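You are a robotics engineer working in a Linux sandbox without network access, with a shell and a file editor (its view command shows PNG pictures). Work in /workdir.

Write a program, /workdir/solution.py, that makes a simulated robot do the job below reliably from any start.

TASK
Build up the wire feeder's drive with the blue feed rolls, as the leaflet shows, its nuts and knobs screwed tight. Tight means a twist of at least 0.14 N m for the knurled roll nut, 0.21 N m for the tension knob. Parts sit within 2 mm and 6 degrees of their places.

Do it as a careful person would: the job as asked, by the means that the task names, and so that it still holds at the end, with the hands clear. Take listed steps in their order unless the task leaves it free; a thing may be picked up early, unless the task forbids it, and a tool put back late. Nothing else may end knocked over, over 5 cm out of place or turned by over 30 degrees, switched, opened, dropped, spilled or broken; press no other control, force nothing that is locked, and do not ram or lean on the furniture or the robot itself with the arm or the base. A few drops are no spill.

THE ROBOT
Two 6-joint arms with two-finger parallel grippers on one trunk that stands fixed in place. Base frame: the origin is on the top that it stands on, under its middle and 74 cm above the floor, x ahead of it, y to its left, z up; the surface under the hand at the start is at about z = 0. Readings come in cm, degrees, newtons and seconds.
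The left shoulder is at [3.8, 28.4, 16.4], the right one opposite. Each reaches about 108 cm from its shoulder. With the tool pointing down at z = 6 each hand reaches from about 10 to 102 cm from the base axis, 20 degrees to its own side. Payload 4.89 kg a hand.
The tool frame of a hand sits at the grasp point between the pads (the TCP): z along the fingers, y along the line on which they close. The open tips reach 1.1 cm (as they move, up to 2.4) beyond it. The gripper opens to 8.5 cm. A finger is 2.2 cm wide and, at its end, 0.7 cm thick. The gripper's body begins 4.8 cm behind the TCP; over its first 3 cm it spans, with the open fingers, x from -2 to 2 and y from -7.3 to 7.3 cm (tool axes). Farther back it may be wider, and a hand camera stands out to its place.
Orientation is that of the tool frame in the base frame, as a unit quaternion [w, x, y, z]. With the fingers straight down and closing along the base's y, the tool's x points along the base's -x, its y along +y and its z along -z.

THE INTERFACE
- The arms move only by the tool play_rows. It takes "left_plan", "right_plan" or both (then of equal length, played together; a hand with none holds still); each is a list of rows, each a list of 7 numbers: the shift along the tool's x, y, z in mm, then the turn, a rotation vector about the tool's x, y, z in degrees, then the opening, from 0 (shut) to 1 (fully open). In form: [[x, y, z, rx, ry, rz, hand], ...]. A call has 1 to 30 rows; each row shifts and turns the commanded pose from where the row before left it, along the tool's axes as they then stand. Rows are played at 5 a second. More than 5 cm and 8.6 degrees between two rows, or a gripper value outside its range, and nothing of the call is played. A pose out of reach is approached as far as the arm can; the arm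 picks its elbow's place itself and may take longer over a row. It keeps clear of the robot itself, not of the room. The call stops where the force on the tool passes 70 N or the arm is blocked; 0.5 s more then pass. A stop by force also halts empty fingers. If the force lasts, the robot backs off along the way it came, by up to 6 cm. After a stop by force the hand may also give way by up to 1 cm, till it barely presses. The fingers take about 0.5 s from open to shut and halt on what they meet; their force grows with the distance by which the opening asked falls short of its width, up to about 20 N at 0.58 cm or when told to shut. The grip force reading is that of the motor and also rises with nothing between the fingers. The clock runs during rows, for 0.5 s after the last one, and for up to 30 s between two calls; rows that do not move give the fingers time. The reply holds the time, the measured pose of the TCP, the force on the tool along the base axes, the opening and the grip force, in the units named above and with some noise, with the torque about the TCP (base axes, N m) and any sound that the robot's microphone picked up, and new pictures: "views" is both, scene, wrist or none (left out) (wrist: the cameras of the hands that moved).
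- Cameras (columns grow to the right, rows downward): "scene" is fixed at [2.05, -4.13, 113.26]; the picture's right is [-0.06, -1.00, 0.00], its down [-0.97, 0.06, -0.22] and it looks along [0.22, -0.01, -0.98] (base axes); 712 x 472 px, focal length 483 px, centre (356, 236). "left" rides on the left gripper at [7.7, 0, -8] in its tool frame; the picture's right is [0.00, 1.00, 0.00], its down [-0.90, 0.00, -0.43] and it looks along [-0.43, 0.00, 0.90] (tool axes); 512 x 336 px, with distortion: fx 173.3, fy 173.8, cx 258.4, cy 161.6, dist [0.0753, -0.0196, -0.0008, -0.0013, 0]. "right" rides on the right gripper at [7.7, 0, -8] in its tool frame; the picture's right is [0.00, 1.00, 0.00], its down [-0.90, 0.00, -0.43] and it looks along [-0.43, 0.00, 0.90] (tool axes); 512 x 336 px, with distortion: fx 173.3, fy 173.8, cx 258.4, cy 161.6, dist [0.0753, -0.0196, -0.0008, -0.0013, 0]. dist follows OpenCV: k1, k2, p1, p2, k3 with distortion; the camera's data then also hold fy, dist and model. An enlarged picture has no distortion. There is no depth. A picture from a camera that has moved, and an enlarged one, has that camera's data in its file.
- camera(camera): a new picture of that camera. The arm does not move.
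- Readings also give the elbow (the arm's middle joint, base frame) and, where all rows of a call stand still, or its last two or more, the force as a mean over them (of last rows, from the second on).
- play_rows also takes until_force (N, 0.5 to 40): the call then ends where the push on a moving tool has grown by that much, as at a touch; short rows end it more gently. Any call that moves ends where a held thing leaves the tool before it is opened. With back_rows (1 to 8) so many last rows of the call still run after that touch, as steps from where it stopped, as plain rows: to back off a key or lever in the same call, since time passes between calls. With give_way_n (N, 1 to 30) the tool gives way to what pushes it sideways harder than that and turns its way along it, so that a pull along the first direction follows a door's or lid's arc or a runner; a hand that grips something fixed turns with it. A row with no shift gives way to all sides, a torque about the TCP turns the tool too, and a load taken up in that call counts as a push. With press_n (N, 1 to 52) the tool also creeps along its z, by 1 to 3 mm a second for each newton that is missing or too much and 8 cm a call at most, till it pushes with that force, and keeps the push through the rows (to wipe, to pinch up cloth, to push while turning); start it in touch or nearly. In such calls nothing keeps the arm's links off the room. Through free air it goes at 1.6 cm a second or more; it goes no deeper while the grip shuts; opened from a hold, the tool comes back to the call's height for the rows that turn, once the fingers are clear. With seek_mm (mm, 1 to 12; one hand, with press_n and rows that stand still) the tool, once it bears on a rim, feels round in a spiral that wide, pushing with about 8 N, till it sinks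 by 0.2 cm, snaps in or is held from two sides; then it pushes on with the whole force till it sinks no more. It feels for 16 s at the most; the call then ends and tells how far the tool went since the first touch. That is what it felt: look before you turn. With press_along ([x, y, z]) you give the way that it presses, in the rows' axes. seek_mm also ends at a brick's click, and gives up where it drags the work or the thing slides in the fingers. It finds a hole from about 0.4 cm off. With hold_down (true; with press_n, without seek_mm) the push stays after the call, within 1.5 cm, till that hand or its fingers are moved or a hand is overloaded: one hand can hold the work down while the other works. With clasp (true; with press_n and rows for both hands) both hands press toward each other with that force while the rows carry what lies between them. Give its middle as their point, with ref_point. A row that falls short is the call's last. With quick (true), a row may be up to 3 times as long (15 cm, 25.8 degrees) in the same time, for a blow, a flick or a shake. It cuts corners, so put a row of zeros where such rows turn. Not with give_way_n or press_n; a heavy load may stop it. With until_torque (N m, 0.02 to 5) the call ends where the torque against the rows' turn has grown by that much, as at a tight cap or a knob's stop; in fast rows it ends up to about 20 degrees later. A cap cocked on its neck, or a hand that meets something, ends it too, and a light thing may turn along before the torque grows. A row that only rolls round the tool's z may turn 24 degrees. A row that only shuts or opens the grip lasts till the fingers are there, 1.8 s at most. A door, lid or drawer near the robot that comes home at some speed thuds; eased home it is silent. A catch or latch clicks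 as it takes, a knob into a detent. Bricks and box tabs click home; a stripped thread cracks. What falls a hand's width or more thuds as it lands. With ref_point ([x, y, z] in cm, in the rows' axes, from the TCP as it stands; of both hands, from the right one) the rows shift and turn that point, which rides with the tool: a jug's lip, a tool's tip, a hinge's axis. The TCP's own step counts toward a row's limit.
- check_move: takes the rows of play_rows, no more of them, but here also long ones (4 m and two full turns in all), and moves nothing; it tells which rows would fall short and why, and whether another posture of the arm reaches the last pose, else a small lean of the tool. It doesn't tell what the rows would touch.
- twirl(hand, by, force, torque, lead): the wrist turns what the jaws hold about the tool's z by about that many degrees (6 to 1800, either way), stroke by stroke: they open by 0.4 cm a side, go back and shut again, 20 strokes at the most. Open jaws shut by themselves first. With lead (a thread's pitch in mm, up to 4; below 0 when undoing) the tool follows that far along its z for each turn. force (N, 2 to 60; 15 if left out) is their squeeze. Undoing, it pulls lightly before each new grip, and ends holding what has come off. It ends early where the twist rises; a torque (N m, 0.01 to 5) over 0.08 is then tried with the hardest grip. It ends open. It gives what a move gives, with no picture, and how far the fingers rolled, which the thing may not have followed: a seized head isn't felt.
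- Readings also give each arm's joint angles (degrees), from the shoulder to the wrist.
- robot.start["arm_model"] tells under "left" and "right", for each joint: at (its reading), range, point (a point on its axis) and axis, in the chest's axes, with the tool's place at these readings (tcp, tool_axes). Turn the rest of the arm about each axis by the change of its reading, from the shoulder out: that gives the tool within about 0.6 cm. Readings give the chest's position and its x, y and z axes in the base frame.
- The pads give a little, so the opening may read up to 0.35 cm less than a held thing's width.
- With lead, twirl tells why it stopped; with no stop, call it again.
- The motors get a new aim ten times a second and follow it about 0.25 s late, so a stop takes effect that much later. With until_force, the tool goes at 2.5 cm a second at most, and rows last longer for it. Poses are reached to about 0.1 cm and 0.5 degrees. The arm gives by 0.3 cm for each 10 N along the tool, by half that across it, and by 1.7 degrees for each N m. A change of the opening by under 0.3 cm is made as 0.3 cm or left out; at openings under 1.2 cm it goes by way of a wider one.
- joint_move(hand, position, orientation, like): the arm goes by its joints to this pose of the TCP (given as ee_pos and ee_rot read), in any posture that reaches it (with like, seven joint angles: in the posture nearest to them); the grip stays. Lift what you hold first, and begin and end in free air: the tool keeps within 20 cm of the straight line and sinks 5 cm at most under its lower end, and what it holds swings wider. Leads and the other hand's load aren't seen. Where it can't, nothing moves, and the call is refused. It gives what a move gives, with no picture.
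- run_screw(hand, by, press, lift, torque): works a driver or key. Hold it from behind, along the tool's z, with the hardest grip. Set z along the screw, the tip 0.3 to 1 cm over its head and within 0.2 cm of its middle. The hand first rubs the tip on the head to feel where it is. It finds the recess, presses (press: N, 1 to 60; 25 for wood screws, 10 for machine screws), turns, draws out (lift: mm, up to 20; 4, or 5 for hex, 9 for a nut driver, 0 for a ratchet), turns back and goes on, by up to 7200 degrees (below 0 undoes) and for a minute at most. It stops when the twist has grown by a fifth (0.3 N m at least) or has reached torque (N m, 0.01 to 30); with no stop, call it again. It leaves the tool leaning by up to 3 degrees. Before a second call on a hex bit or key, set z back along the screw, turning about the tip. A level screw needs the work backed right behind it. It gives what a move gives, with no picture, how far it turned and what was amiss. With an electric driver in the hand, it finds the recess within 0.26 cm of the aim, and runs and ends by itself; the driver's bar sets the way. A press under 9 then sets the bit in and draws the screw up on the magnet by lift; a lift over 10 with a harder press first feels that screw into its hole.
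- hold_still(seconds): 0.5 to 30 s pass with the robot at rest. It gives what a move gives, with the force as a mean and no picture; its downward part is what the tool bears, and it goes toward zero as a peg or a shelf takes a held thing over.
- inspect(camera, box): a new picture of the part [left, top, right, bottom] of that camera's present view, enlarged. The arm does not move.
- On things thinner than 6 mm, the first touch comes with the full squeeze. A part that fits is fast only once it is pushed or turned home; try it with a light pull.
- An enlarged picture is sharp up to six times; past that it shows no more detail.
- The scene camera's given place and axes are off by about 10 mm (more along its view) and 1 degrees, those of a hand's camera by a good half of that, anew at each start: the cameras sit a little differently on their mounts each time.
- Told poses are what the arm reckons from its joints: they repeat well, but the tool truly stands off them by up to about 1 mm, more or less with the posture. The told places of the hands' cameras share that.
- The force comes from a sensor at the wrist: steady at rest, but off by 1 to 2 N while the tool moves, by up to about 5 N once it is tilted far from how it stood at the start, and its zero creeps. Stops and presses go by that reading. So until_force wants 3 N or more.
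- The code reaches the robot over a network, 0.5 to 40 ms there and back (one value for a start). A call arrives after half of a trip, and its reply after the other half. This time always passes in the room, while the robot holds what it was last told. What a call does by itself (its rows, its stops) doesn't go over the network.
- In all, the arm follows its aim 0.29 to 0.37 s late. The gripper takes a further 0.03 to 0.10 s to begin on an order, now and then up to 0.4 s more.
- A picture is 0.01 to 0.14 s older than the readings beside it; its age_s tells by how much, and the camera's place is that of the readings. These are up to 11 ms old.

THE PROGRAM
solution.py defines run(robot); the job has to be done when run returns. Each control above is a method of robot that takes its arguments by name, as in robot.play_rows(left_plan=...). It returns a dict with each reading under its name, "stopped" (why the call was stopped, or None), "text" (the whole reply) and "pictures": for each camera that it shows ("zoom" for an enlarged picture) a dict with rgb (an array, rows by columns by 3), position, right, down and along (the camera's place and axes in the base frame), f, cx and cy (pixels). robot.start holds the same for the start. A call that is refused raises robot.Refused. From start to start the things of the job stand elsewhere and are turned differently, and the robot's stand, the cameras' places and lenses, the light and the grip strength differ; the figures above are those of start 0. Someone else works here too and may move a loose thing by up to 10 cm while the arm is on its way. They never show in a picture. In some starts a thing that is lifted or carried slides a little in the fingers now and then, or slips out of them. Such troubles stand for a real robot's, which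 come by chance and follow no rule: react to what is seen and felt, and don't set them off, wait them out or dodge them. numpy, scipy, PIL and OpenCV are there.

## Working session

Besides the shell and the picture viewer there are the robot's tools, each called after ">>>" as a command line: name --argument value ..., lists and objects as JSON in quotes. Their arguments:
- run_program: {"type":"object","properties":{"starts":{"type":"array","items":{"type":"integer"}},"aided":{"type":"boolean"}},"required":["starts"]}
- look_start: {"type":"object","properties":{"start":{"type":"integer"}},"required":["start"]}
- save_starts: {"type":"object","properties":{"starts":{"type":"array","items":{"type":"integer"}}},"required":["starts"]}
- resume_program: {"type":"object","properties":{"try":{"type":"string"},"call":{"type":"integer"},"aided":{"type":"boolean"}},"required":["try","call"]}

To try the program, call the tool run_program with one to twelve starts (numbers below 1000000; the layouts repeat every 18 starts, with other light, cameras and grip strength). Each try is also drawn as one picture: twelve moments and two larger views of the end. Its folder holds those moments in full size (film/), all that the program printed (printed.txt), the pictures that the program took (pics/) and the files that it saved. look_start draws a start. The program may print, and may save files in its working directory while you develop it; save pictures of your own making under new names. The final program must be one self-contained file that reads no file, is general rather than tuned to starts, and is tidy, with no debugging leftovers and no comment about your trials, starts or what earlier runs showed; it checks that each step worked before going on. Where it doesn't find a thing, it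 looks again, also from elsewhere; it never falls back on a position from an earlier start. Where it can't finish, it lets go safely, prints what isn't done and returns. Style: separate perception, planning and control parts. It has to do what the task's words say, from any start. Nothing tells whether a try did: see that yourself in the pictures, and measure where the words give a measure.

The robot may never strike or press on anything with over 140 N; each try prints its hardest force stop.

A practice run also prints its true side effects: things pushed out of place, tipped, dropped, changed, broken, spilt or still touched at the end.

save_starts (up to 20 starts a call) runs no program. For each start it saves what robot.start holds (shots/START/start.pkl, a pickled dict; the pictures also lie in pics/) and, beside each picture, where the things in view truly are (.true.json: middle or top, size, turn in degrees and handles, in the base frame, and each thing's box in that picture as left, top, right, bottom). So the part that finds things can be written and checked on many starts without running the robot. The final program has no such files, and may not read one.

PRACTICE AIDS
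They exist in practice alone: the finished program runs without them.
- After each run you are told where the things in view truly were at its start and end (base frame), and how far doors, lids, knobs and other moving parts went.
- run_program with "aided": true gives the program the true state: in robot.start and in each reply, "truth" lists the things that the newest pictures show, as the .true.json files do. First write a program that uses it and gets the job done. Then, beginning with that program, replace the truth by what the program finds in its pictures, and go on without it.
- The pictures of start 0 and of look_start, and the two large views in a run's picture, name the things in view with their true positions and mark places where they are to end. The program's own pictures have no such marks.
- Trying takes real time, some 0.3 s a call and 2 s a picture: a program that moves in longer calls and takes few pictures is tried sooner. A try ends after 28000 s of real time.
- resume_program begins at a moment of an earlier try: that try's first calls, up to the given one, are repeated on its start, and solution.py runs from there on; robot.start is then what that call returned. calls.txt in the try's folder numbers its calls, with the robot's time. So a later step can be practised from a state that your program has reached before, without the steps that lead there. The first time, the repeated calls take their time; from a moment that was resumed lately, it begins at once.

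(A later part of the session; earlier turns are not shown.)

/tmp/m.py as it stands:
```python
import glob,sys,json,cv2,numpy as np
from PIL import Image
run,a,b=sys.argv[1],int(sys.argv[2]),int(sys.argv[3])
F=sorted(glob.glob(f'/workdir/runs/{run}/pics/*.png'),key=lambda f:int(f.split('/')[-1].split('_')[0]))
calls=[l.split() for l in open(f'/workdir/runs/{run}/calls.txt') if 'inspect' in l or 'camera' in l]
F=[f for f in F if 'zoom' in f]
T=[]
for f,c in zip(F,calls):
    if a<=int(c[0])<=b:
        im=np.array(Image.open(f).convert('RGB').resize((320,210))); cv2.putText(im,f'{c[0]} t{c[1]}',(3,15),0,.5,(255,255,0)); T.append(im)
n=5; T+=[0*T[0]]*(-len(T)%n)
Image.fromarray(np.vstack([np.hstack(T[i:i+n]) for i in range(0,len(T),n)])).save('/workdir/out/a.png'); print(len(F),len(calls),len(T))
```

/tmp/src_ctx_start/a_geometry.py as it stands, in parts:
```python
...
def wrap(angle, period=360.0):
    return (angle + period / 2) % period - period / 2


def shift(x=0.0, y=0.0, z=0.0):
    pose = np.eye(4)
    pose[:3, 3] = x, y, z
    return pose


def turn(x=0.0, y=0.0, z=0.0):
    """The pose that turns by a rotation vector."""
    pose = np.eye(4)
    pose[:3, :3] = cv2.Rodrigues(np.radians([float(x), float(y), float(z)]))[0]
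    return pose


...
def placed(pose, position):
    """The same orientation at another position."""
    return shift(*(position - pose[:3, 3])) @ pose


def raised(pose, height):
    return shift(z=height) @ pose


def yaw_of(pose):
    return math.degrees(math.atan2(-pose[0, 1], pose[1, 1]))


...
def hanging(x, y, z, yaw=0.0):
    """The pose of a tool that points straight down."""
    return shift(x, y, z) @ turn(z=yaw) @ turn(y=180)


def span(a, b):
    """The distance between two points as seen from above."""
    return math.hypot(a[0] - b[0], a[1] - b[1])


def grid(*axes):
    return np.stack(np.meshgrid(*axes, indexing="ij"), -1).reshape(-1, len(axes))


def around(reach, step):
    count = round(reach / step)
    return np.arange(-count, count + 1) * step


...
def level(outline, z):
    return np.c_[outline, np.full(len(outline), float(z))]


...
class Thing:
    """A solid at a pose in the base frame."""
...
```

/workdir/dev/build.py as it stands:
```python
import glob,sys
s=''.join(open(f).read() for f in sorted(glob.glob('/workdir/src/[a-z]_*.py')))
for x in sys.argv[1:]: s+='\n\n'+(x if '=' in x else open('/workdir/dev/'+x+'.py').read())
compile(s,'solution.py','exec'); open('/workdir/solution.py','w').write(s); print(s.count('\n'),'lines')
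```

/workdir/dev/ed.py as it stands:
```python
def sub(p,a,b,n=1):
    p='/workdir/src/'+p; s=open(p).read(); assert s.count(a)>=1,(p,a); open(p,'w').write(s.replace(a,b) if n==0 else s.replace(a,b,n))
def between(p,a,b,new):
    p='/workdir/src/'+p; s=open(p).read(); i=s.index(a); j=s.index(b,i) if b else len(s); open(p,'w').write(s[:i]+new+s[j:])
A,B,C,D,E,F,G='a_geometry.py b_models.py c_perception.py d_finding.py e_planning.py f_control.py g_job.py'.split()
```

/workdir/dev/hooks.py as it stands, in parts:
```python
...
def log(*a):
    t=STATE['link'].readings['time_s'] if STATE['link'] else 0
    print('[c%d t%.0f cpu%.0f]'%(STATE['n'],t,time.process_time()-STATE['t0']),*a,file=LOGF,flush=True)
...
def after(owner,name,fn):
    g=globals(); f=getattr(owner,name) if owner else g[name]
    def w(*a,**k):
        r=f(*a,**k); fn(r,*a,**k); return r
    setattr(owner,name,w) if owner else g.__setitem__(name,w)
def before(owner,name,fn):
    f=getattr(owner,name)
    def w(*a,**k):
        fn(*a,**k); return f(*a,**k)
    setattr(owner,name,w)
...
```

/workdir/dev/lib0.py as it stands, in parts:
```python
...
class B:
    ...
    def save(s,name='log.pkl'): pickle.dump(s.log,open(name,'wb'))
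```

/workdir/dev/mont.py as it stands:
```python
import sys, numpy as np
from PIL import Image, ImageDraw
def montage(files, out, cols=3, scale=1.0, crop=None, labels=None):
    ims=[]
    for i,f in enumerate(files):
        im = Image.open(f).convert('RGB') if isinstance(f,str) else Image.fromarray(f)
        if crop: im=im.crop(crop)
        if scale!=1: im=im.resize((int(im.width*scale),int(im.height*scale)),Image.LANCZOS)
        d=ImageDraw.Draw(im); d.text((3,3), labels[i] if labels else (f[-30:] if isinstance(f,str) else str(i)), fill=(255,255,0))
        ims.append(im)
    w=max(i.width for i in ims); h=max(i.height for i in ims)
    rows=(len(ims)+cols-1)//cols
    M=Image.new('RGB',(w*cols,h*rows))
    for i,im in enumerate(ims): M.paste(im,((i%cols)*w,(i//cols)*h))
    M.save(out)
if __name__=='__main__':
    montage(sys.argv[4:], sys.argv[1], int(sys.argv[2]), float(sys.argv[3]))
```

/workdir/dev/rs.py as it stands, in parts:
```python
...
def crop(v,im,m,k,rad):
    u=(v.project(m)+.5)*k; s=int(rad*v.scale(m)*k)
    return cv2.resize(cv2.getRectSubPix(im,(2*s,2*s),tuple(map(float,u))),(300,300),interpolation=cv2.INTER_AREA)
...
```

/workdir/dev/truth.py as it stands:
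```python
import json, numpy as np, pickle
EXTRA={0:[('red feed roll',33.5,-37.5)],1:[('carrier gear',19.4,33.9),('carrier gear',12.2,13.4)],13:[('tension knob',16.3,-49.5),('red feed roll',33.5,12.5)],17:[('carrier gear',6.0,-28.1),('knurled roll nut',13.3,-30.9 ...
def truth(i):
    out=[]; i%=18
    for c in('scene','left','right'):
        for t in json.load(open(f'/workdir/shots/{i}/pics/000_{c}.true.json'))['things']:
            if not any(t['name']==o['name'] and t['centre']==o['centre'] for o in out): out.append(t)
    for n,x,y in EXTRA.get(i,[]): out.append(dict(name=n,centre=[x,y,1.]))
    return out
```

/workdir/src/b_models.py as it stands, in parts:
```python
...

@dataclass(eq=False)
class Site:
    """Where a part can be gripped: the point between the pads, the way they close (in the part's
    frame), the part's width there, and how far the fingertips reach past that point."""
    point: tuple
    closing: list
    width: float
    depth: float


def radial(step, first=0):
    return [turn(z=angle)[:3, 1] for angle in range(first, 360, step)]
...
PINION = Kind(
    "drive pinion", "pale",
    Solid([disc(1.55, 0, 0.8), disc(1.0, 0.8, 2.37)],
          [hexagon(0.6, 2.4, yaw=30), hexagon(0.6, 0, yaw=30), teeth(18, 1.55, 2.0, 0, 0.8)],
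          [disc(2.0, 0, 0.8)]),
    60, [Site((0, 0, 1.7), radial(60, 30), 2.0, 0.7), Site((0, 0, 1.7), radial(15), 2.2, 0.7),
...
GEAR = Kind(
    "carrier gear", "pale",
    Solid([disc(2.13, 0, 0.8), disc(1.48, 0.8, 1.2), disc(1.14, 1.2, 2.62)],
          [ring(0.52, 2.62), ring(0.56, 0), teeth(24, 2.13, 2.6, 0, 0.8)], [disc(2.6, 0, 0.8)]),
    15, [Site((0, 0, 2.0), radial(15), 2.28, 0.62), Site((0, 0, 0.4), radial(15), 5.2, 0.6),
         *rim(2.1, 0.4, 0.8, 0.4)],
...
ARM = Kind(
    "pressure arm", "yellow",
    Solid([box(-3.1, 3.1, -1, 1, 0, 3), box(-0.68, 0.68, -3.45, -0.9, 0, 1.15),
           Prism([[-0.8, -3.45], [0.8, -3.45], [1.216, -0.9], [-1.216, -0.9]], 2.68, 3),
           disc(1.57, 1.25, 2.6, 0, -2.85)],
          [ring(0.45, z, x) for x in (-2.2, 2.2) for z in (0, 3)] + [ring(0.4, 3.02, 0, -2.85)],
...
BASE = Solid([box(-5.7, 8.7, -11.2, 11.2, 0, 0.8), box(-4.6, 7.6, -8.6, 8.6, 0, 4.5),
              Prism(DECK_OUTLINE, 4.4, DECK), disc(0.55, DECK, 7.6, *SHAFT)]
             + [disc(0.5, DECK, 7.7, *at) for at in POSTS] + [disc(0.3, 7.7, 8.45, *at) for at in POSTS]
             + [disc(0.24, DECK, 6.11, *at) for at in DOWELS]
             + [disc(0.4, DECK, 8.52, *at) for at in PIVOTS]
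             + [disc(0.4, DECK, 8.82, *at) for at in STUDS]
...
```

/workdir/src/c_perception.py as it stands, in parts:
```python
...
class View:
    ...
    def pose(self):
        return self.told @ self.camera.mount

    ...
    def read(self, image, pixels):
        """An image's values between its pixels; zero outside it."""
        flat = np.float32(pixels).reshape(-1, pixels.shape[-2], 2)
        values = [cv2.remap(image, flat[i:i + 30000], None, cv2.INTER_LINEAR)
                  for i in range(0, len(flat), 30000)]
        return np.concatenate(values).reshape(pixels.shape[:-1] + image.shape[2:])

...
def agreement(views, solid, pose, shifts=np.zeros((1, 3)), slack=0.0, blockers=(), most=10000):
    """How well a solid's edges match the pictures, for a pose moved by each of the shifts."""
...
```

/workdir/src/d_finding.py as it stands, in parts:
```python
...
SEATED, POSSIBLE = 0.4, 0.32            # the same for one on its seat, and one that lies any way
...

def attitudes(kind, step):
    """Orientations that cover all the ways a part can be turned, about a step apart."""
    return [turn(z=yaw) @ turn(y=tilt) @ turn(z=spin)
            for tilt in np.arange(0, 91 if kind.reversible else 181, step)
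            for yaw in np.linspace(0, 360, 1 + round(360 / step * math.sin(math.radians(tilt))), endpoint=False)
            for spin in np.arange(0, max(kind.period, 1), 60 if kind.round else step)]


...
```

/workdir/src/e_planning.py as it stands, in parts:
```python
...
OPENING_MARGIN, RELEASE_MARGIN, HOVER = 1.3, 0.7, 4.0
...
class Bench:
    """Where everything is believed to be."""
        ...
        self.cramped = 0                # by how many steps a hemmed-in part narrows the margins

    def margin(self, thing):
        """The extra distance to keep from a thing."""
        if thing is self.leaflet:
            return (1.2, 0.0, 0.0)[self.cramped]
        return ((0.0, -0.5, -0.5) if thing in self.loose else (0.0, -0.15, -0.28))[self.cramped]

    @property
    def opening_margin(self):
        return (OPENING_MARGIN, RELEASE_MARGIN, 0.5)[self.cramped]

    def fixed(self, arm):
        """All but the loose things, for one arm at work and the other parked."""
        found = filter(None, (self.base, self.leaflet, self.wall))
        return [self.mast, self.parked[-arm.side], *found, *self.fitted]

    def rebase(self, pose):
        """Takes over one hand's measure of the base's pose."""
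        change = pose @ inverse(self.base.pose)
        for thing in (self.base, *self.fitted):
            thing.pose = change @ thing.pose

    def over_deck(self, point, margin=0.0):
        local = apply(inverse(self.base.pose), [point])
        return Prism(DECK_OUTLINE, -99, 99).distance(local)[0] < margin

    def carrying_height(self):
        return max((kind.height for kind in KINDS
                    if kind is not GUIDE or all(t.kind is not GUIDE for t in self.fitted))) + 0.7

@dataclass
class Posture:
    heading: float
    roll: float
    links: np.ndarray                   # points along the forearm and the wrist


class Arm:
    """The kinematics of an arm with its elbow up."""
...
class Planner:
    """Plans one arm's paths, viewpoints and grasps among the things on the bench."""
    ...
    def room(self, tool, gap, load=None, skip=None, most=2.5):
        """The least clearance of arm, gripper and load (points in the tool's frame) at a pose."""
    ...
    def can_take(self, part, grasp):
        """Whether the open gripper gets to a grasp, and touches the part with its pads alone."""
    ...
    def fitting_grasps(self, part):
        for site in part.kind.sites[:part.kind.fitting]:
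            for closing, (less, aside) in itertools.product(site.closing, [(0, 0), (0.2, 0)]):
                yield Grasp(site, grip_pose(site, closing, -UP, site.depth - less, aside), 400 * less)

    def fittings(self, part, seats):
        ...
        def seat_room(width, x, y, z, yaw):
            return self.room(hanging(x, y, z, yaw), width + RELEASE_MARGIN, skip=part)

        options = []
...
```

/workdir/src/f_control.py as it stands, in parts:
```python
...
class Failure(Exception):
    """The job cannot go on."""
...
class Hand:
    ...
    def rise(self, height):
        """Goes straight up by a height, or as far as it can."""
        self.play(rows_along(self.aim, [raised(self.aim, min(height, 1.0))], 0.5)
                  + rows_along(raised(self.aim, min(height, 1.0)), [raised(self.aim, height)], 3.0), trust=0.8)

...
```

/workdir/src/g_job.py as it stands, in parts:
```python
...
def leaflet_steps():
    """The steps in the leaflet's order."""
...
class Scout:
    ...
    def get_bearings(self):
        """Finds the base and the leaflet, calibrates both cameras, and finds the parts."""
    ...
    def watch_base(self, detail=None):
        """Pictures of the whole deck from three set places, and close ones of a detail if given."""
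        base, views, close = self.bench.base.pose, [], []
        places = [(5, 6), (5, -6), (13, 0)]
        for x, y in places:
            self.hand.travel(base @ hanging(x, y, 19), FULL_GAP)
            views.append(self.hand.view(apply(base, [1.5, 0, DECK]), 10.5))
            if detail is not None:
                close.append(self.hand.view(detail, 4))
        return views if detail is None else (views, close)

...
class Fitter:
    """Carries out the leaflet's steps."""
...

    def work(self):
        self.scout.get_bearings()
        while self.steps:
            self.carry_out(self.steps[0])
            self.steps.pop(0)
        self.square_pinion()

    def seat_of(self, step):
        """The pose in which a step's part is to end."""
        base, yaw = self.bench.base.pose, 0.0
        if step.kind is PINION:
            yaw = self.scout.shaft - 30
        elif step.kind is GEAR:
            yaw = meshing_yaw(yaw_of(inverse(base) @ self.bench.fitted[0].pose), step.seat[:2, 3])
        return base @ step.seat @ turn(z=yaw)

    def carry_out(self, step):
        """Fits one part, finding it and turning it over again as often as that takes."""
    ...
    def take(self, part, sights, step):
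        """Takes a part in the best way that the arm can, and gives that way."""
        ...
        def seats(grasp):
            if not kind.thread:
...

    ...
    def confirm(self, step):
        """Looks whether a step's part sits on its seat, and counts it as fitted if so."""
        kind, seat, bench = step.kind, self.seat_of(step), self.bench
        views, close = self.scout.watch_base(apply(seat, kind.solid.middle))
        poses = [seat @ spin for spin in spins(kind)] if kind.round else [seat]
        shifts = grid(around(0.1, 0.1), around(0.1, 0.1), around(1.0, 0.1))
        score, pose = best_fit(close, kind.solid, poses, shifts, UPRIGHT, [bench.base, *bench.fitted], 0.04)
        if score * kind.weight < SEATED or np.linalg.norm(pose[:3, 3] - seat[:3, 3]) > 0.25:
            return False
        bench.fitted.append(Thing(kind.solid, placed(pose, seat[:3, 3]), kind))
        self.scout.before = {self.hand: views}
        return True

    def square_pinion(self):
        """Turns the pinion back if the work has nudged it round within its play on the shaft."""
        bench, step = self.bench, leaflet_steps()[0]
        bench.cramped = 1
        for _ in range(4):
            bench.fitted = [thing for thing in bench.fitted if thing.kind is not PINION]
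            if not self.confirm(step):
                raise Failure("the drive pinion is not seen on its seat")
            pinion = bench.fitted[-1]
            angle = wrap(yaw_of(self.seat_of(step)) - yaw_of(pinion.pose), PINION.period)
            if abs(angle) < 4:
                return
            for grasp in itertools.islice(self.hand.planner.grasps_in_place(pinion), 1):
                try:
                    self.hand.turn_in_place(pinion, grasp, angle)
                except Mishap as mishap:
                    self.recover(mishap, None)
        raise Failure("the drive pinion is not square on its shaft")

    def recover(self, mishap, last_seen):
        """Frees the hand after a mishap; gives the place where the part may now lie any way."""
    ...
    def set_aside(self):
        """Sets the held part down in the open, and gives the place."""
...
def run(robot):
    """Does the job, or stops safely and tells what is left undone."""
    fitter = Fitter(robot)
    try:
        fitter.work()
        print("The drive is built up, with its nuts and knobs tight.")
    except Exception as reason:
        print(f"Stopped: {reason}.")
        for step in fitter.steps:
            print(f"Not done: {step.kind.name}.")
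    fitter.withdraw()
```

View /workdir/out/a.png

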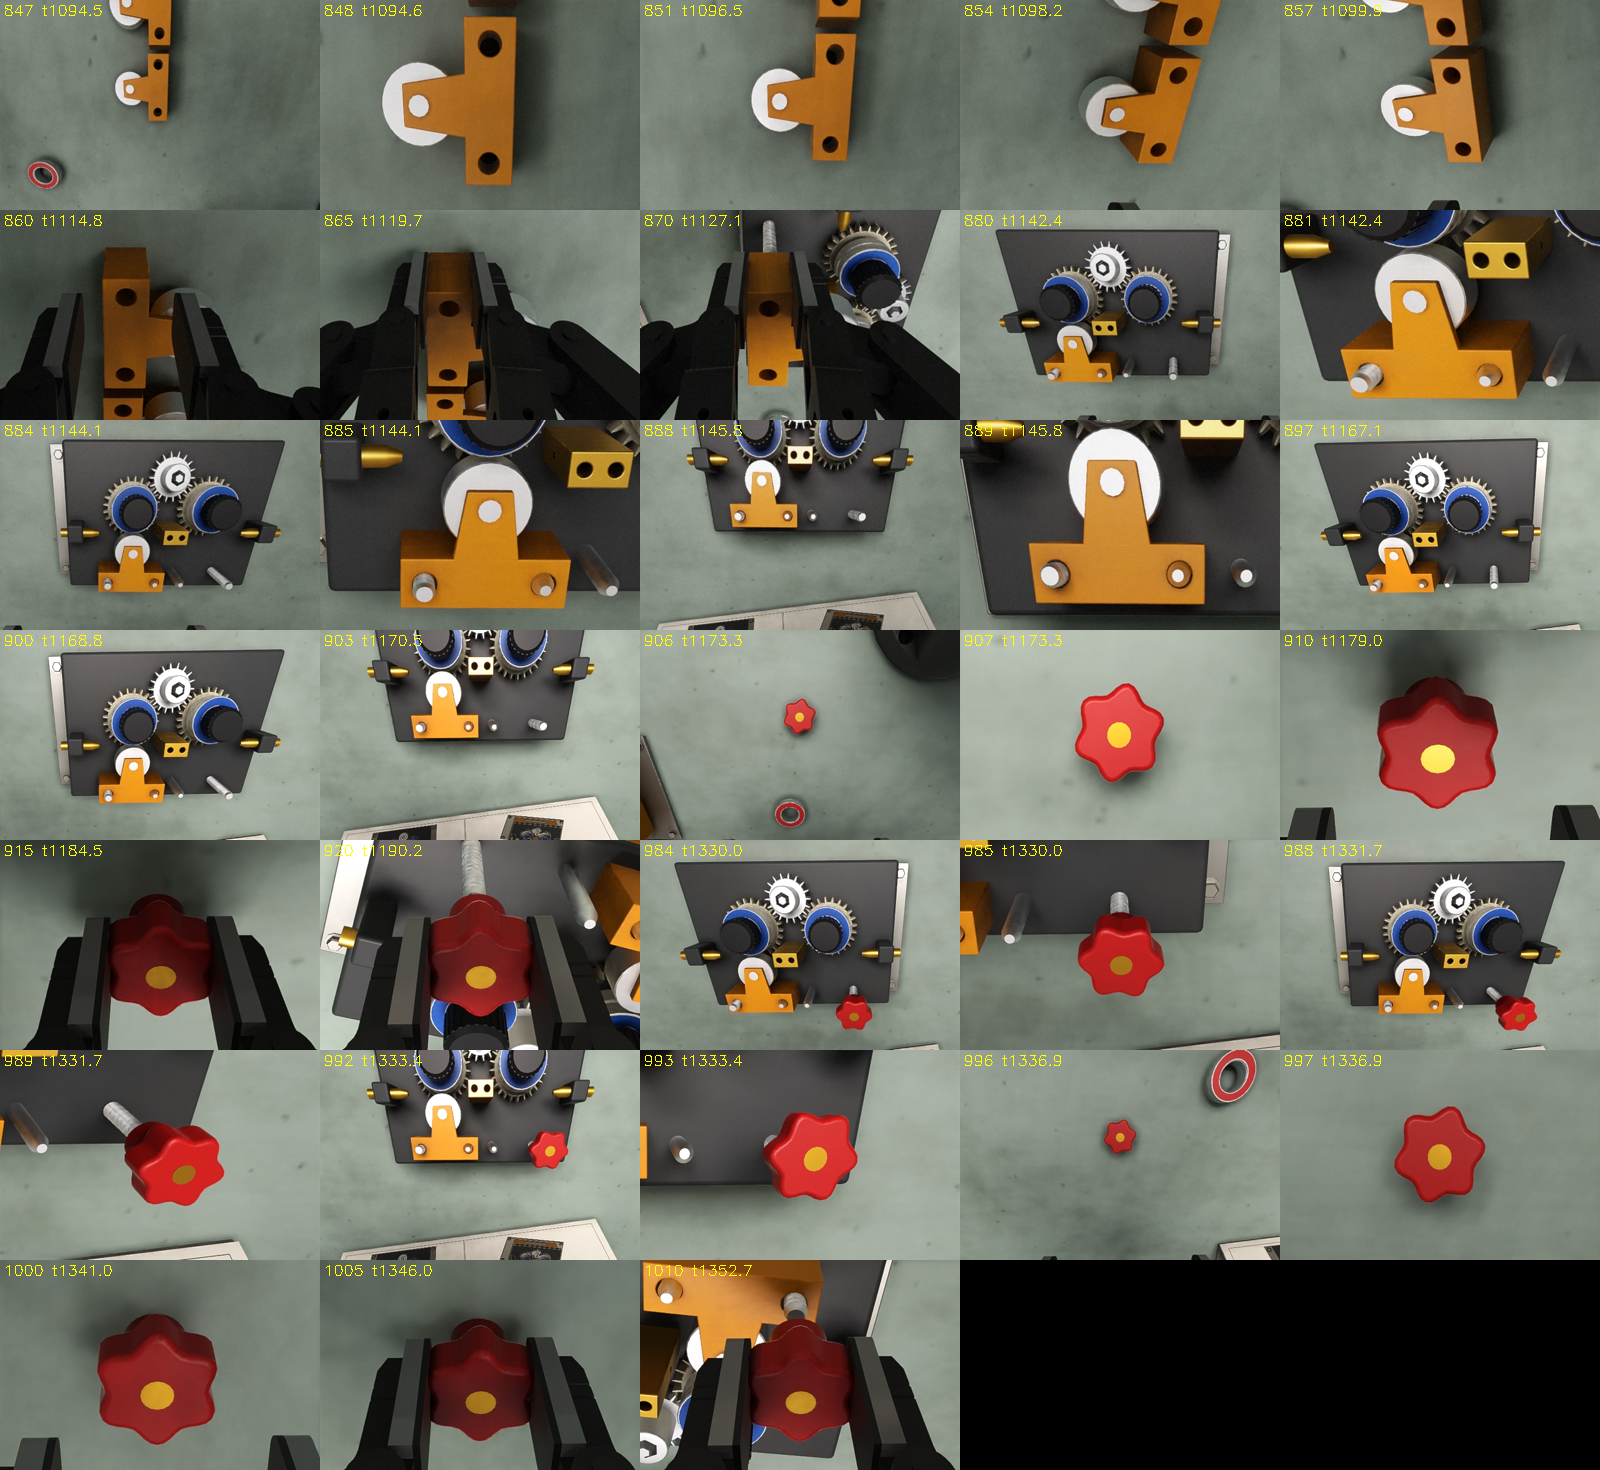

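```bash
cd /workdir; python3 /tmp/m.py 042_start214 757 848; sed -n '765,848p' runs/042_start214/calls.txt | awk '{printf "%s %s %s | ",$1,$2,substr($4,1,4)}'; sed -n '821,823p' runs/042_start214/calls.txt; python3 -c "
from PIL import Image
im=Image.open('/workdir/runs/042_start214/film/09_1071s.png'); print(im.size); im.crop((im.width*.35,im.height*.15,im.width*.7,im.height*.65)).resize((1000,944),Image.BICUBIC).save('/workdir/out/b.png')"
```

```text
279 279 20
765 968.3 insp | 766 969.7 play | 767 970.1 chec | 768 970.9 play | 769 977.2 play | 770 977.2 insp | 771 978.1 play | 772 978.9 play | 773 984.0 play | 774 985.2 play | 775 986.7 play | 776 987.9 play | 777 989.2 play | 778 989.2 chec | 779 992.7 play | 780 992.7 insp | 781 992.7 insp | 782 992.8 chec | 783 994.4 play | 784 994.4 insp | 785 994.4 insp | 786 994.5 chec | 787 996.1 play | 788 996.1 insp | 789 996.1 insp | 790 996.3 chec | 791 998.9 play | 792 1005.6 play | 793 1007.0 play | 794 1013.3 play | 795 1013.3 chec | 796 1016.8 play | 797 1016.8 insp | 798 1016.8 chec | 799 1018.5 play | 800 1018.5 insp | 801 1018.5 chec | 802 1021.0 play | 803 1021.0 insp | 804 1021.5 chec | 805 1025.9 play | 806 1026.0 insp | 807 1026.0 insp | 808 1026.7 chec | 809 1030.1 play | 810 1030.1 insp | 811 1031.6 play | 812 1032.8 play | 813 1034.1 play | 814 1035.1 play | 815 1035.1 insp | 816 1036.4 play | 817 1038.0 chec | 818 1038.9 play | 819 1044.7 play | 820 1044.7 insp | 821 1045.6 play | 822 1046.5 play | 823 1049.8 play | 824 1051.1 play | 825 1057.7 play | 826 1059.0 play | 827 1062.0 play | 828 1063.2 play | 829 1071.5 play | 830 1072.7 play | 831 1075.8 play | 832 1077.0 play | 833 1078.3 play | 834 1078.3 chec | 835 1079.2 play | 836 1080.4 play | 837 1080.7 chec | 838 1081.6 play | 839 1086.6 play | 840 1088.3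 play | 841 1089.2 play | 842 1090.2 play | 843 1091.5 play | 844 1092.5 play | 845 1092.7 chec | 846 1094.5 play | 847 1094.5 insp | 848 1094.6 insp | 821 1045.6 s play_rows
822 1046.5 s play_rows
823 1049.8 s play_rows
(640, 400)
```

View /workdir/out/a.png

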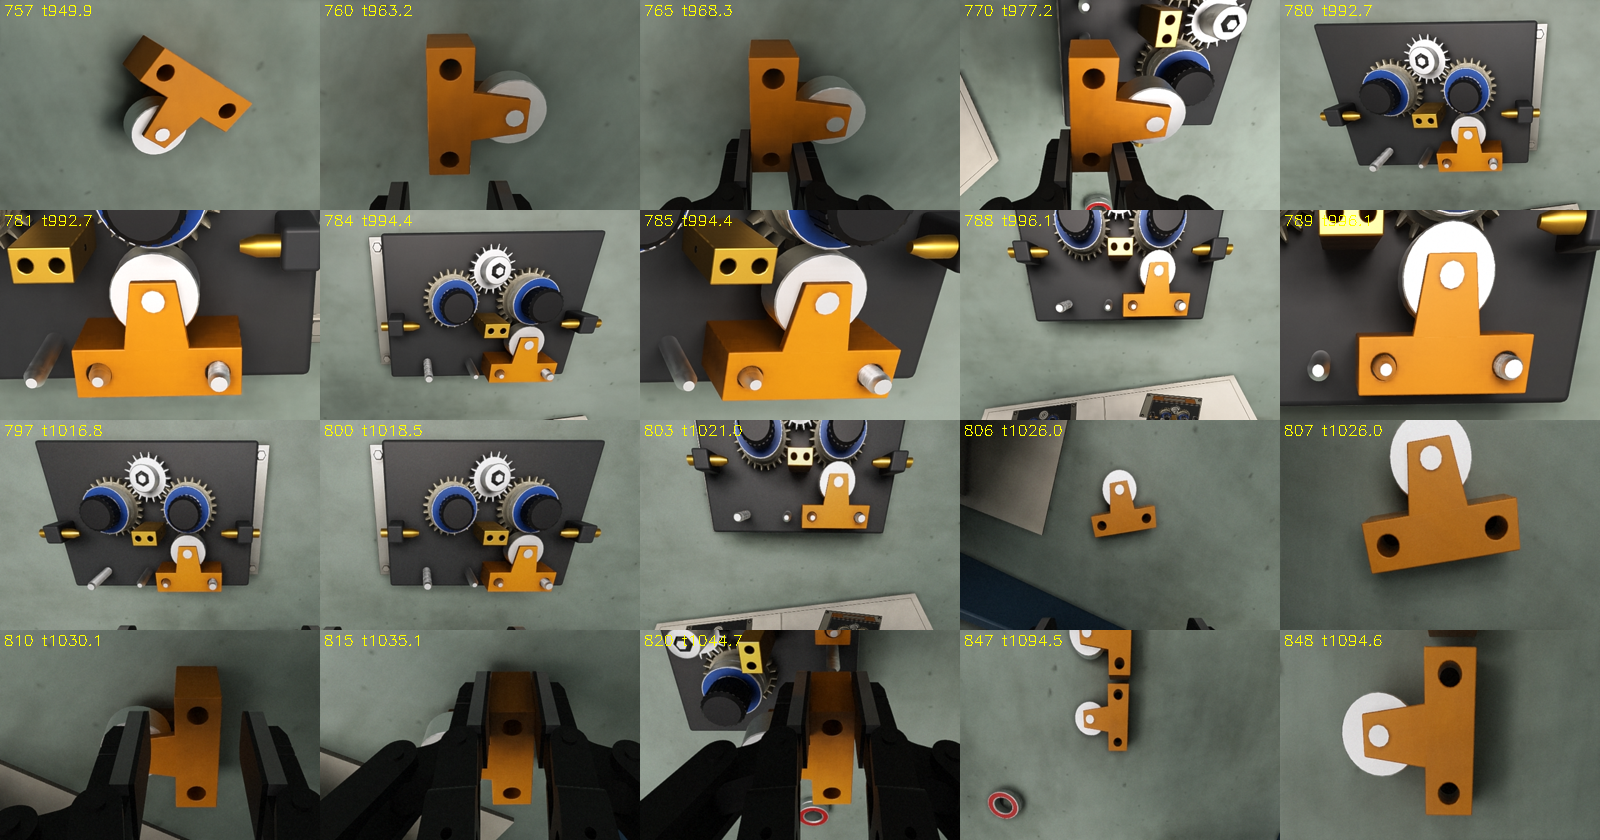

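View /workdir/out/b.png

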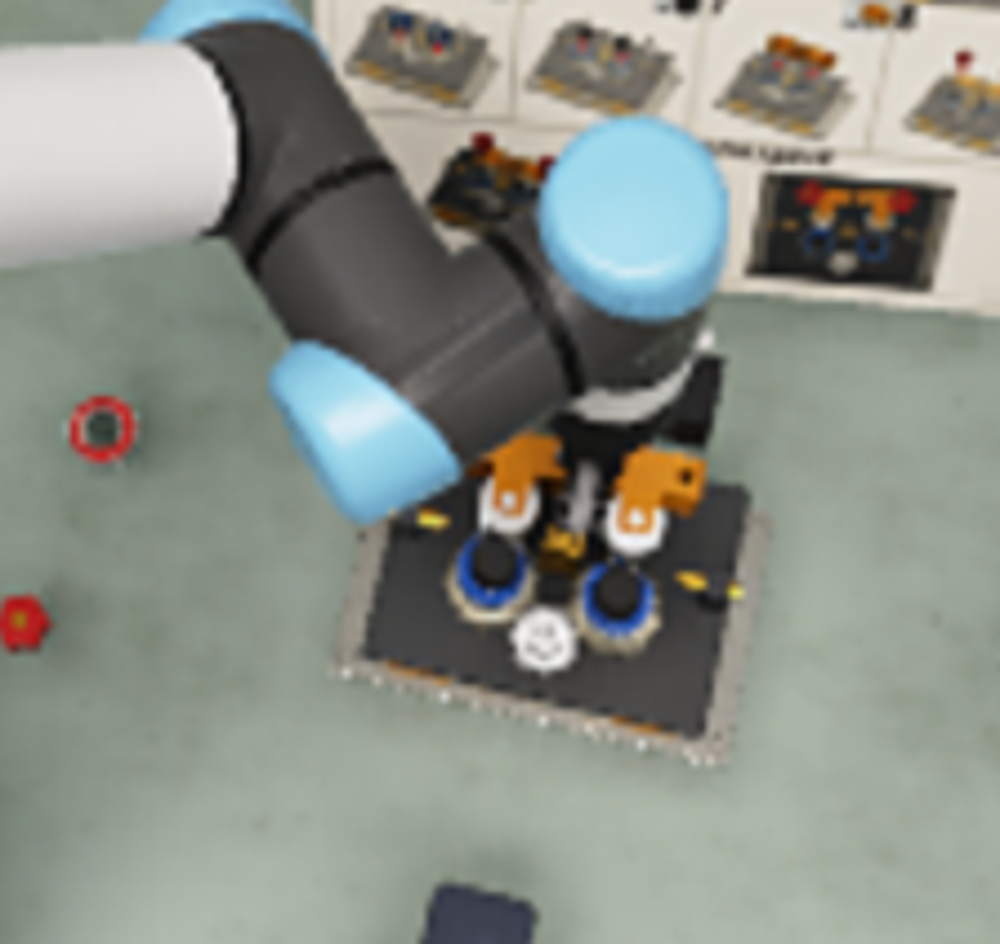

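```bash
cd /workdir/dev; cat > t16.py <<'EOF'
from cat import *
bench=Bench(); bench.base=Thing(BASE,shift(29,0)); arms=[Arm(np.array([3.8,y,16.4])) for y in (28.4,-28.4)]; P=[Planner(a,bench) for a in arms]; pl=P[0]
for st in leaflet_steps():
    k=st.kind; seat=bench.base.pose@st.seat; part=Thing(k.solid,seat,k); out={}
    for g in pl.fitting_grasps(part):
        for yaw in ([0] if k.thread else range(0,360,k.period or 15)):
            tool=(raised(seat,k.thread.travel) if k.thread else seat)@turn(z=yaw)@g.tool
            o,c=[pl.room(hanging(*tool[:3,3],yaw_of(tool)),g.site.width+m) for m in (RELEASE_MARGIN,0)]
            if o>-.9: out[(round(o,2),round(c,2))]=1
    ok=[x for x in out if x[0]>.12]
    print(k.name,len(out),'open ok',len(ok),'closed worse:',sorted(x for x in ok if x[1]<x[0]-.02)[:6],'best',max(ok,key=min))
    bench.fitted.append(part)
EOF
python3 t16.py | sed 's/np.float64//g'
```

```text
drive pinion 2 open ok 2 closed worse: [((0.83), (0.48)), ((0.84), (0.5))] best ((0.84), (0.5))
carrier gear 18 open ok 18 closed worse: [((0.63), (0.59)), ((0.72), (0.69)), ((0.83), (0.68)), ((0.86), (0.68)), ((0.89), (0.68)), ((0.9), (0.69))] best ((1.03), (0.69))
carrier gear 18 open ok 18 closed worse: [((0.63), (0.59)), ((0.72), (0.69)), ((0.83), (0.68)), ((0.86), (0.68)), ((0.89), (0.68)), ((0.9), (0.69))] best ((0.72), (0.69))
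brass wire guide 2 open ok 2 closed worse: [((1.02), (0.8)), ((1.17), (0.97))] best ((1.17), (0.97))
blue feed roll 18 open ok 7 closed worse: [((0.56), (0.53)), ((0.58), (0.53)), ((0.72), (0.56)), ((0.92), (0.66))] best ((0.92), (0.66))
blue feed roll 19 open ok 7 closed worse: [((0.56), (0.53)), ((0.58), (0.53)), ((0.72), (0.56)), ((0.92), (0.66))] best ((0.92), (0.66))
knurled roll nut 14 open ok 14 closed worse: [((0.32), (0.29)), ((0.34), (0.29)), ((1.09), (1.03)), ((1.27), (1.09)), ((1.29), (1.09)), ((1.29), (1.1))] best ((1.29), (1.1))
knurled roll nut 14 open ok 14 closed worse: [((0.32), (0.29)), ((0.34), (0.29)), ((1.09), (1.03)), ((1.27), (1.09)), ((1.29), (1.09)), ((1.29), (1.1))] best ((1.29), (1.1))
pressure arm 4 open ok 4 closed worse: [((0.81), (0.63)), ((0.84), (0.63)), ((0.96), (0.63)), ((0.98), (0.63))] best ((0.84), (0.63))
pressure arm 3 open ok 3 closed worse: [((0.35), (0.0)), ((0.84), (0.63)), ((0.98), (0.63))] best ((0.84), (0.63))
tension knob 4 open ok 4 closed worse: [((1.66), (1.35)), ((1.68), (1.36)), ((1.78), (1.48)), ((1.8), (1.49))] best ((1.8), (1.49))
tension knob 4 open ok 4 closed worse: [((1.66), (1.35)), ((1.68), (1.36)), ((1.78), (1.48)), ((1.8), (1.49))] best ((1.8), (1.49))
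```

```bash
cd /workdir; cat > /tmp/e.py <<'EOF'
exec(open('dev/ed.py').read())
sub(E,'''            return self.room(hanging(x, y, z, yaw), width + RELEASE_MARGIN, skip=part)
''','''            return min(self.room(hanging(x, y, z, yaw), gap, skip=part) for gap in (width, width + RELEASE_MARGIN))
''')
sub(G,'''@dataclass
class Step:
    """One part to be fitted: its seat in the base's frame, and the height of the pin it goes on."""
    kind: Kind
    seat: np.ndarray
    pin_top: float
''','''@dataclass(eq=False)
class Step:
    """One part to be fitted: its seat in the base's frame, and the height of the pin it goes on."""
    kind: Kind
    seat: np.ndarray
    pin_top: float
    part: Thing = None                  # the part, once it has been seen on its seat

    def covers(self, other):
        return self.seat[2, 3] > other.seat[2, 3] and span(self.seat[:, 3], other.seat[:, 3]) < 2.5
''')
between(G,'''    def work(self):''','''    def seat_of(''','''    @property
    def pending(self):
        return [step for step in self.steps if step.part is None]

    def work(self):
        self.scout.get_bearings()
        for _ in range(2 * len(self.steps)):
            self.carry_out(self.pending[0])
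            self.review()
            if not self.pending:
                return self.square_pinion()
        raise Failure("parts keep coming off their seats")

''')
sub(G,"@ self.bench.fitted[0].pose)","@ self.steps[0].part.pose)")
between(G,'''        """Looks whether a step's part sits''','''        views, close =''','''        """Looks whether a step's part sits on its seat, and counts it as fitted only if so."""
        kind, seat, bench = step.kind, self.seat_of(step), self.bench
        bench.fitted, step.part = [thing for thing in bench.fitted if thing is not step.part], None
''')
sub(G,'''        bench.fitted.append(Thing(kind.solid, placed(pose, seat[:3, 3]), kind))
        self.scout.before = {self.hand: views}
        return True
''','''        step.part = Thing(kind.solid, placed(pose, seat[:3, 3]), kind)
        bench.fitted.append(step.part)
        self.scout.before = {self.hand: views}
        return True

    def review(self):
        """Checks that the fitted parts which nothing holds down are still on their seats."""
        done = [step for step in self.steps if step.part]
        for step in done:
            if not step.kind.thread and not any(other.covers(step) for other in done):
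                others = [thing for thing in (self.bench.base, *self.bench.fitted) if thing is not step.part]
                if not still_there(self.scout.before[self.hand], step.part, others) and not self.confirm(step):
                    print(f"The {step.kind.name} has come off its seat.")
''')
between(G,'''        bench, step = self.bench, leaflet_steps()[0]''','''            if abs(angle) < 4:''','''        step, self.bench.cramped = self.steps[0], 1
        for _ in range(4):
            if not self.confirm(step):
                raise Failure("the drive pinion is not seen on its seat")
            pinion = step.part
            angle = wrap(yaw_of(self.seat_of(step)) - yaw_of(pinion.pose), PINION.period)
''')
sub(G,"for step in fitter.steps:\n            print","for step in fitter.pending:\n            print")
sub(D,'''def attitudes(kind, step):''','''def still_there(views, part, blockers):
    """Whether pictures show a fitted part where it was seen before."""
    shifts = level(grid(around(0.1, 0.05), around(0.1, 0.05)), 0)
    return agreement(views, part.solid, part.pose, shifts, blockers=blockers).max() * part.kind.weight > SEATED


def attitudes(kind, step):''')
EOF
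python3 /tmp/e.py; cat >> dev/hooks.py <<'EOF'
def _still(r,views,part,bl):
    sh=level(grid(around(0.1, 0.05), around(0.1, 0.05)), 0); f=lambda p,b:agreement(views,part.solid,p,sh,blockers=b).max()*part.kind.weight
    log('  still',part.kind.name.split()[-1],'%.2f'%f(part.pose,bl),r)
after(None,'still_there',_still)
def _absent(r,s):
    V=s.scout.before[s.hand]; sh=level(grid(around(0.1, 0.05), around(0.1, 0.05)), 0); out=[]
    done=[x for x in s.steps if x.part]
    for st in s.pending:
        if not st.kind.thread and all(o.part for o in s.steps if st.covers(o)) and (st.kind is not GEAR or s.steps[0].part):
            out.append('%s:%.2f'%(st.kind.name.split()[-1],agreement(V,st.kind.solid,s.seat_of(st),sh,blockers=[s.bench.base,*s.bench.fitted]).max()*st.kind.weight))
    log('  absent',*out)
after(Fitter,'review',_absent)
EOF
cat dev/drops.py | head -60; cat dev/nudge.py; python3 dev/build.py hooks
```

```text
# ---- dev harness: deliberate releases ----
MODE=DROPMODE
RNG=np.random.default_rng(SEED)
def _release(hand,goal,share,tilt):
    gap,load=hand.load.grasp.site.width,apply(hand.load.pose,hand.load.kind.skin)
    path=next(hand.planner.routes(hand.aim,goal,gap,load,2.5))
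    if MODE=='bench':
        ok=[i for i,p in enumerate(path) if hand.bench.base.clearance(np.r_[p[:2,3],0.5][None],0,20)>4 and hand.planner.ease(p[:3,3]*[1,1,0])>.3] or [0]
        k=ok[int(share*len(ok))]
    elif MODE=='deck':
        ok=[i for i,p in enumerate(path) if hand.bench.over_deck(p[:3,3],5)]
        k=ok[int(share*len(ok))]
    else: k=int(share*len(path))
    hand.move(path[0],step=2.5)
    poses=path[1:k+1]
    if tilt:
        for _ in range(20):
            a=RNG.uniform(0,360); p=placed(turn(*tilt*turn(z=a)[:3,0])@path[k],path[k][:3,3]+[0,0,1.5])
            if hand.planner.room(p,gap+1,load)>.5 and hand.in_reach([p]): poses=poses+[p]; break
    rows=rows_along(hand.aim,poses,2.8) if poses else []
    n=len(rows) if tilt else max(0,len(rows)-3)
    hand.play(rows[:n]); kind=hand.load.kind; hand.load=None; hand.opening=gap+.9
    hand.play(rows[n:]+[STILL]); hand.grip(0)
    T=nearest(kind,hand.pose[:3,3]) if hand.link.robot.camera(camera=hand.side) else None
    log('DROP',kind.name,'at',hand.pose[:3,3],'tilt',tilt,'->',T and (T['centre'],T['tilt']))
    raise Dropped('released')
_fit=Fitter.fit
def _f(s,step,goal):
    if not getattr(step,'dropped',0) and RNG.random()<CHANCE:
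        step.dropped=1; tool=goal@inverse(s.hand.load.pose)
        _release(s.hand,raised(tool,step.pin_top-goal[2,3]+1),RNG.random(),RNG.choice(TILTS))
    step.dropped=1
    if MODE=='bench':
        log('RECOVERED',step.kind.name); s.set_aside(); s.scout.scan_around(s.hand.pose[:3,3]*[1,1,0]+[0,0,1],11,13); return True
    return _fit(s,step,goal)
Fitter.fit=_f
if MODE=='bench':
    Fitter.confirm=lambda s,st:not isinstance(__import__('sys').exc_info()[1],Dropped)
    Fitter.seat_of=lambda s,st:s.bench.base.pose@st.seat
    def _work(s):
        s.scout.get_bearings()
        for st in leaflet_steps():
            if ONLY and st.kind.name.split()[-1] not in ONLY: continue
            try: s.carry_out(st)
            except Failure as e: log('FAILURE',e); s.withdraw()
    Fitter.work=_work
    final=lambda r:None
if MODE=='bench' and 99 in TILTS:
    _take=Fitter.take
    def _t(s,part,sights,step):
        if getattr(step,'dropped',0): return _take(s,part,sights,step)
        h=s.hand; G=[g for g in h.planner.any_grasps(part) if 35<lean_of(part.pose@g.tool)<60]; RNG.shuffle(G)
        for g in itertools.islice((g for g in G if h.planner.can_take(part,g)),10):
            try: h.take(part,g,sights)
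            except NoWay: continue
            step.dropped=1
            w=g.site.width; load=apply(h.load.pose,step.kind.skin)
            spots=[p for p in s.bench.open_spots if h.planner.ease(np.r_[p,1])>.9 and span(p,h.pose[:3,3])<25 and s.bench.leaflet.clearance(np.r_[p,1][None],0,20)>10]
            for _ in range(60):

_sq=Fitter.square_pinion
def _s(s):
    st=leaflet_steps()[0]; s.bench.cramped=1; p=s.bench.fitted[0]
    G=list(s.hand.planner.grasps_in_place(p)); log('grasps',len(G)); STATE['v']=1
    s.hand.turn_in_place(p,G[0],float(np.random.default_rng().choice([-11,-8,8,11])))
    _sq(s)
Fitter.square_pinion=_s
before(Hand,'turn_in_place',lambda s,p,g,a:log('TURN',a))
2351 lines
```

```bash
cd /workdir; cat > /tmp/e.py <<'EOF'
exec(open('dev/ed.py').read())
sub(G,'''has come off its seat.")
''','''has come off its seat.")
                    break
''')
EOF
python3 /tmp/e.py; cat > dev/steal.py <<'EOF'

RNG=np.random.default_rng(); LEFT=[3]
_rv=Fitter.review
def _r(s):
    done=[x for x in s.steps if x.part]; C=[x for x in done[:-1] if not x.kind.thread and not any(o.covers(x) for o in done)]
    arms=[x for x in C if x.kind is ARM and len(done)==10]
    if C and (arms and not getattr(s,'armdone',0) or LEFT[0] and RNG.random()<.25):
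        st=arms[0] if arms else C[RNG.integers(len(C))]; p=st.part; h=s.hand; b=s.bench; s.armdone=bool(arms)
        b.fitted.remove(p); b.loose.append(p); sights=s.scout.before[h]
        for g in h.planner.fitting_grasps(p):
            if h.planner.can_take(p,g) and h.planner.room(p.pose@g.tool,g.site.width,skip=p)>.2:
                try:
                    log('STEAL',st.kind.name); h.take(p,g,sights); h.rise(3.5); s.set_aside(); LEFT[0]=max(0,LEFT[0]-1)
                except Mishap as e: log('STEAL failed',e); s.recover(e,None)
                break
        if p in b.loose: b.loose.remove(p)
        b.fitted.append(p); s.scout.before={h:s.scout.watch_base()}
    _rv(s)
Fitter.review=_r
EOF
python3 dev/build.py hooks
```

```text
2352 lines
```

>>> run_program --starts '[214,135,136]' --aided true

```text
start 214: the program ran to its end; ended at 1472 s after 1067 calls; force stops 0; side effects: none; picture: runs/043_start214/film.png
truly, at the start (base frame, cm): drive pinion middle [35.4, 23.3, 1.2], turned 101.0 degrees; brass wire guide middle [55.7, -28.8, 2.0], turned -97.0 degrees; carrier gear middle [13.0, 9.4, 1.3], turned 50.0 degrees; blue feed roll middle [25.8, 44.8, 0.7], turned 179.0 degrees; pressure arm middle [53.3, 27.0, 1.5], turned -51.0 degrees; carrier gear middle [27.0, -46.2, 1.3], turned -167.0 degrees; blue feed roll middle [11.1, -15.7, 0.7], turned -108.0 degrees; pressure arm middle [16.0, -24.6, 1.5], turned 134.0 degrees; knurled roll nut middle [24.8, 36.7, 0.9], turned 46.0 degrees; tension knob middle [16.7, 28.8, 1.3], turned -12.0 degrees; knurled roll nut middle [19.5, -38.1, 0.9], turned 85.0 degrees; tension knob middle [33.3, -37.7, 1.3], turned -78.0 degrees; feeder leaflet middle [54.4, -1.2, 13.3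], turned -82.0 degrees; red feed roll middle [28.5, 27.5, 0.7], turned -90.0 degrees
truly, at the end (base frame, cm): drive pinion middle [21.5, 0.0, 6.2], turned 91.0 degrees; brass wire guide middle [26.0, 0.0, 7.0], turned -90.0 degrees; carrier gear middle [24.0, 3.4, 6.3], turned 49.0 degrees; blue feed roll middle [24.0, -3.5, 6.9], turned 179.0 degrees; pressure arm middle [28.8, -3.4, 6.5], turned -90.0 degrees; carrier gear middle [24.0, -3.4, 6.3], turned -140.0 degrees; blue feed roll middle [24.0, 3.5, 6.9], turned -111.0 degrees; pressure arm middle [28.7, 3.3, 6.5], turned -90.0 degrees; knurled roll nut middle [24.0, 3.4, 8.6], turned 62.0 degrees; tension knob middle [30.5, 5.6, 9.2], turned -2.0 degrees; knurled roll nut middle [24.0, -3.4, 8.6], turned -174.0 degrees; tension knob middle [30.5, -5.6, 9.2], turned -13.0 degrees; red feed roll middle [28.5, -27.5, 0.7], turned -90.0 degrees
The drive is built up, with its nuts and knobs tight.

start 135: the program ran to its end; ended at 1425 s after 1067 calls; force stops 0; side effects: none; picture: runs/043_start135/film.png
truly, at the start (base frame, cm): drive pinion middle [22.9, 33.5, 1.2], turned -175.0 degrees; brass wire guide middle [22.1, -35.8, 2.0], turned -10.0 degrees; blue feed roll middle [13.7, 0.2, 0.7], turned 69.0 degrees; pressure arm middle [28.9, 18.8, 1.5], turned -115.0 degrees; carrier gear middle [38.7, 14.7, 1.3], turned 32.0 degrees; blue feed roll middle [18.8, -29.8, 0.7], turned -98.0 degrees; pressure arm middle [-2.1, -11.2, 1.5], turned -124.0 degrees; knurled roll nut middle [17.3, 22.7, 0.9], turned 38.0 degrees; tension knob middle [38.6, 0.2, 1.3], turned -90.0 degrees; knurled roll nut middle [39.5, -27.8, 0.9], turned 30.0 degrees; tension knob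 middle [55.6, -24.3, 1.3], turned -41.0 degrees; feeder leaflet middle [56.0, 11.7, 13.3], turned -92.0 degrees; red feed roll middle [28.5, -27.5, 0.7], turned -90.0 degrees; red feed roll middle [28.5, 27.5, 0.7], turned -90.0 degrees
truly, at the end (base frame, cm): 
Another try at the brass wire guide: it has slid in the fingers.
Another try at the brass wire guide: it has slid in the fingers.
Another try at the brass wire guide: it has slid in the fingers.
Another try at the brass wire guide: it has slid in the fingers.
Another try at the brass wire guide: it left the fingers.
The drive is built up, with its nuts and knobs tight.

start 136: the program ran to its end; ended at 1161 s after 849 calls; force stops 0; side effects: none; picture: runs/043_start136/film.png
truly, at the start (base frame, cm): drive pinion middle [16.6, 12.6, 1.2], turned 158.0 degrees; brass wire guide middle [46.8, 16.2, 2.0], turned -91.0 degrees; carrier gear middle [42.9, 52.1, 1.3], turned 95.0 degrees; blue feed roll middle [21.7, 29.4, 0.7], turned 36.0 degrees; pressure arm middle [38.9, 30.8, 1.5], turned 171.0 degrees; carrier gear middle [20.0, -3.6, 1.3], turned -113.0 degrees; blue feed roll middle [20.8, -33.6, 0.7], turned -160.0 degrees; pressure arm middle [24.4, -21.3, 1.5], turned -25.0 degrees; knurled roll nut middle [20.3, 18.7, 0.9], turned 102.0 degrees; tension knob middle [40.9, 39.3, 1.3], turned 54.0 degrees; knurled roll nut middle [30.7, -4.2, 0.9], turned -59.0 degrees; tension knob middle [50.1, -19.0, 1.3], turned 20.0 degrees; feeder leaflet middle [62.6, 14.2, 13.3], turned -90.0 degrees; red feed roll middle [33.5, -17.5, 0.7], turned -90.0 degrees; red feed roll middle [33.5, 37.5, 0.7], turned -90.0 degrees
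truly, at the end (base frame, cm): drive pinion middle [26.5, 10.0, 6.2], turned 149.0 degrees; brass wire guide middle [31.0, 10.0, 7.0], turned -90.0 degrees; carrier gear middle [29.0, 6.6, 6.3], turned 101.0 degrees; blue feed roll middle [28.9, 13.5, 6.9], turned 32.0 degrees; pressure arm middle [33.7, 13.4, 6.5], turned -90.0 degrees; carrier gear middle [29.0, 13.4, 6.3], turned -116.0 degrees; blue feed roll middle [29.0, 6.6, 6.9], turned -158.0 degrees; pressure arm middle [33.7, 6.6, 6.5], turned -90.0 degrees; knurled roll nut middle [29.0, 13.4, 8.6], turned -131.0 degrees; tension knob middle [35.5, 15.6, 9.2], turned 47.0 degrees; knurled roll nut middle [29.0, 6.6, 8.6], turned -45.0 degrees; tension knob middle [35.5, 4.4, 9.2], turned 19.0 degrees; red feed roll middle [33.5, 37.5, 0.7], turned -90.0 degrees; feeder leaflet middle [62.6, 14.2, 13.3], turned -90.0 degrees
The drive is built up, with its nuts and knobs tight.
```

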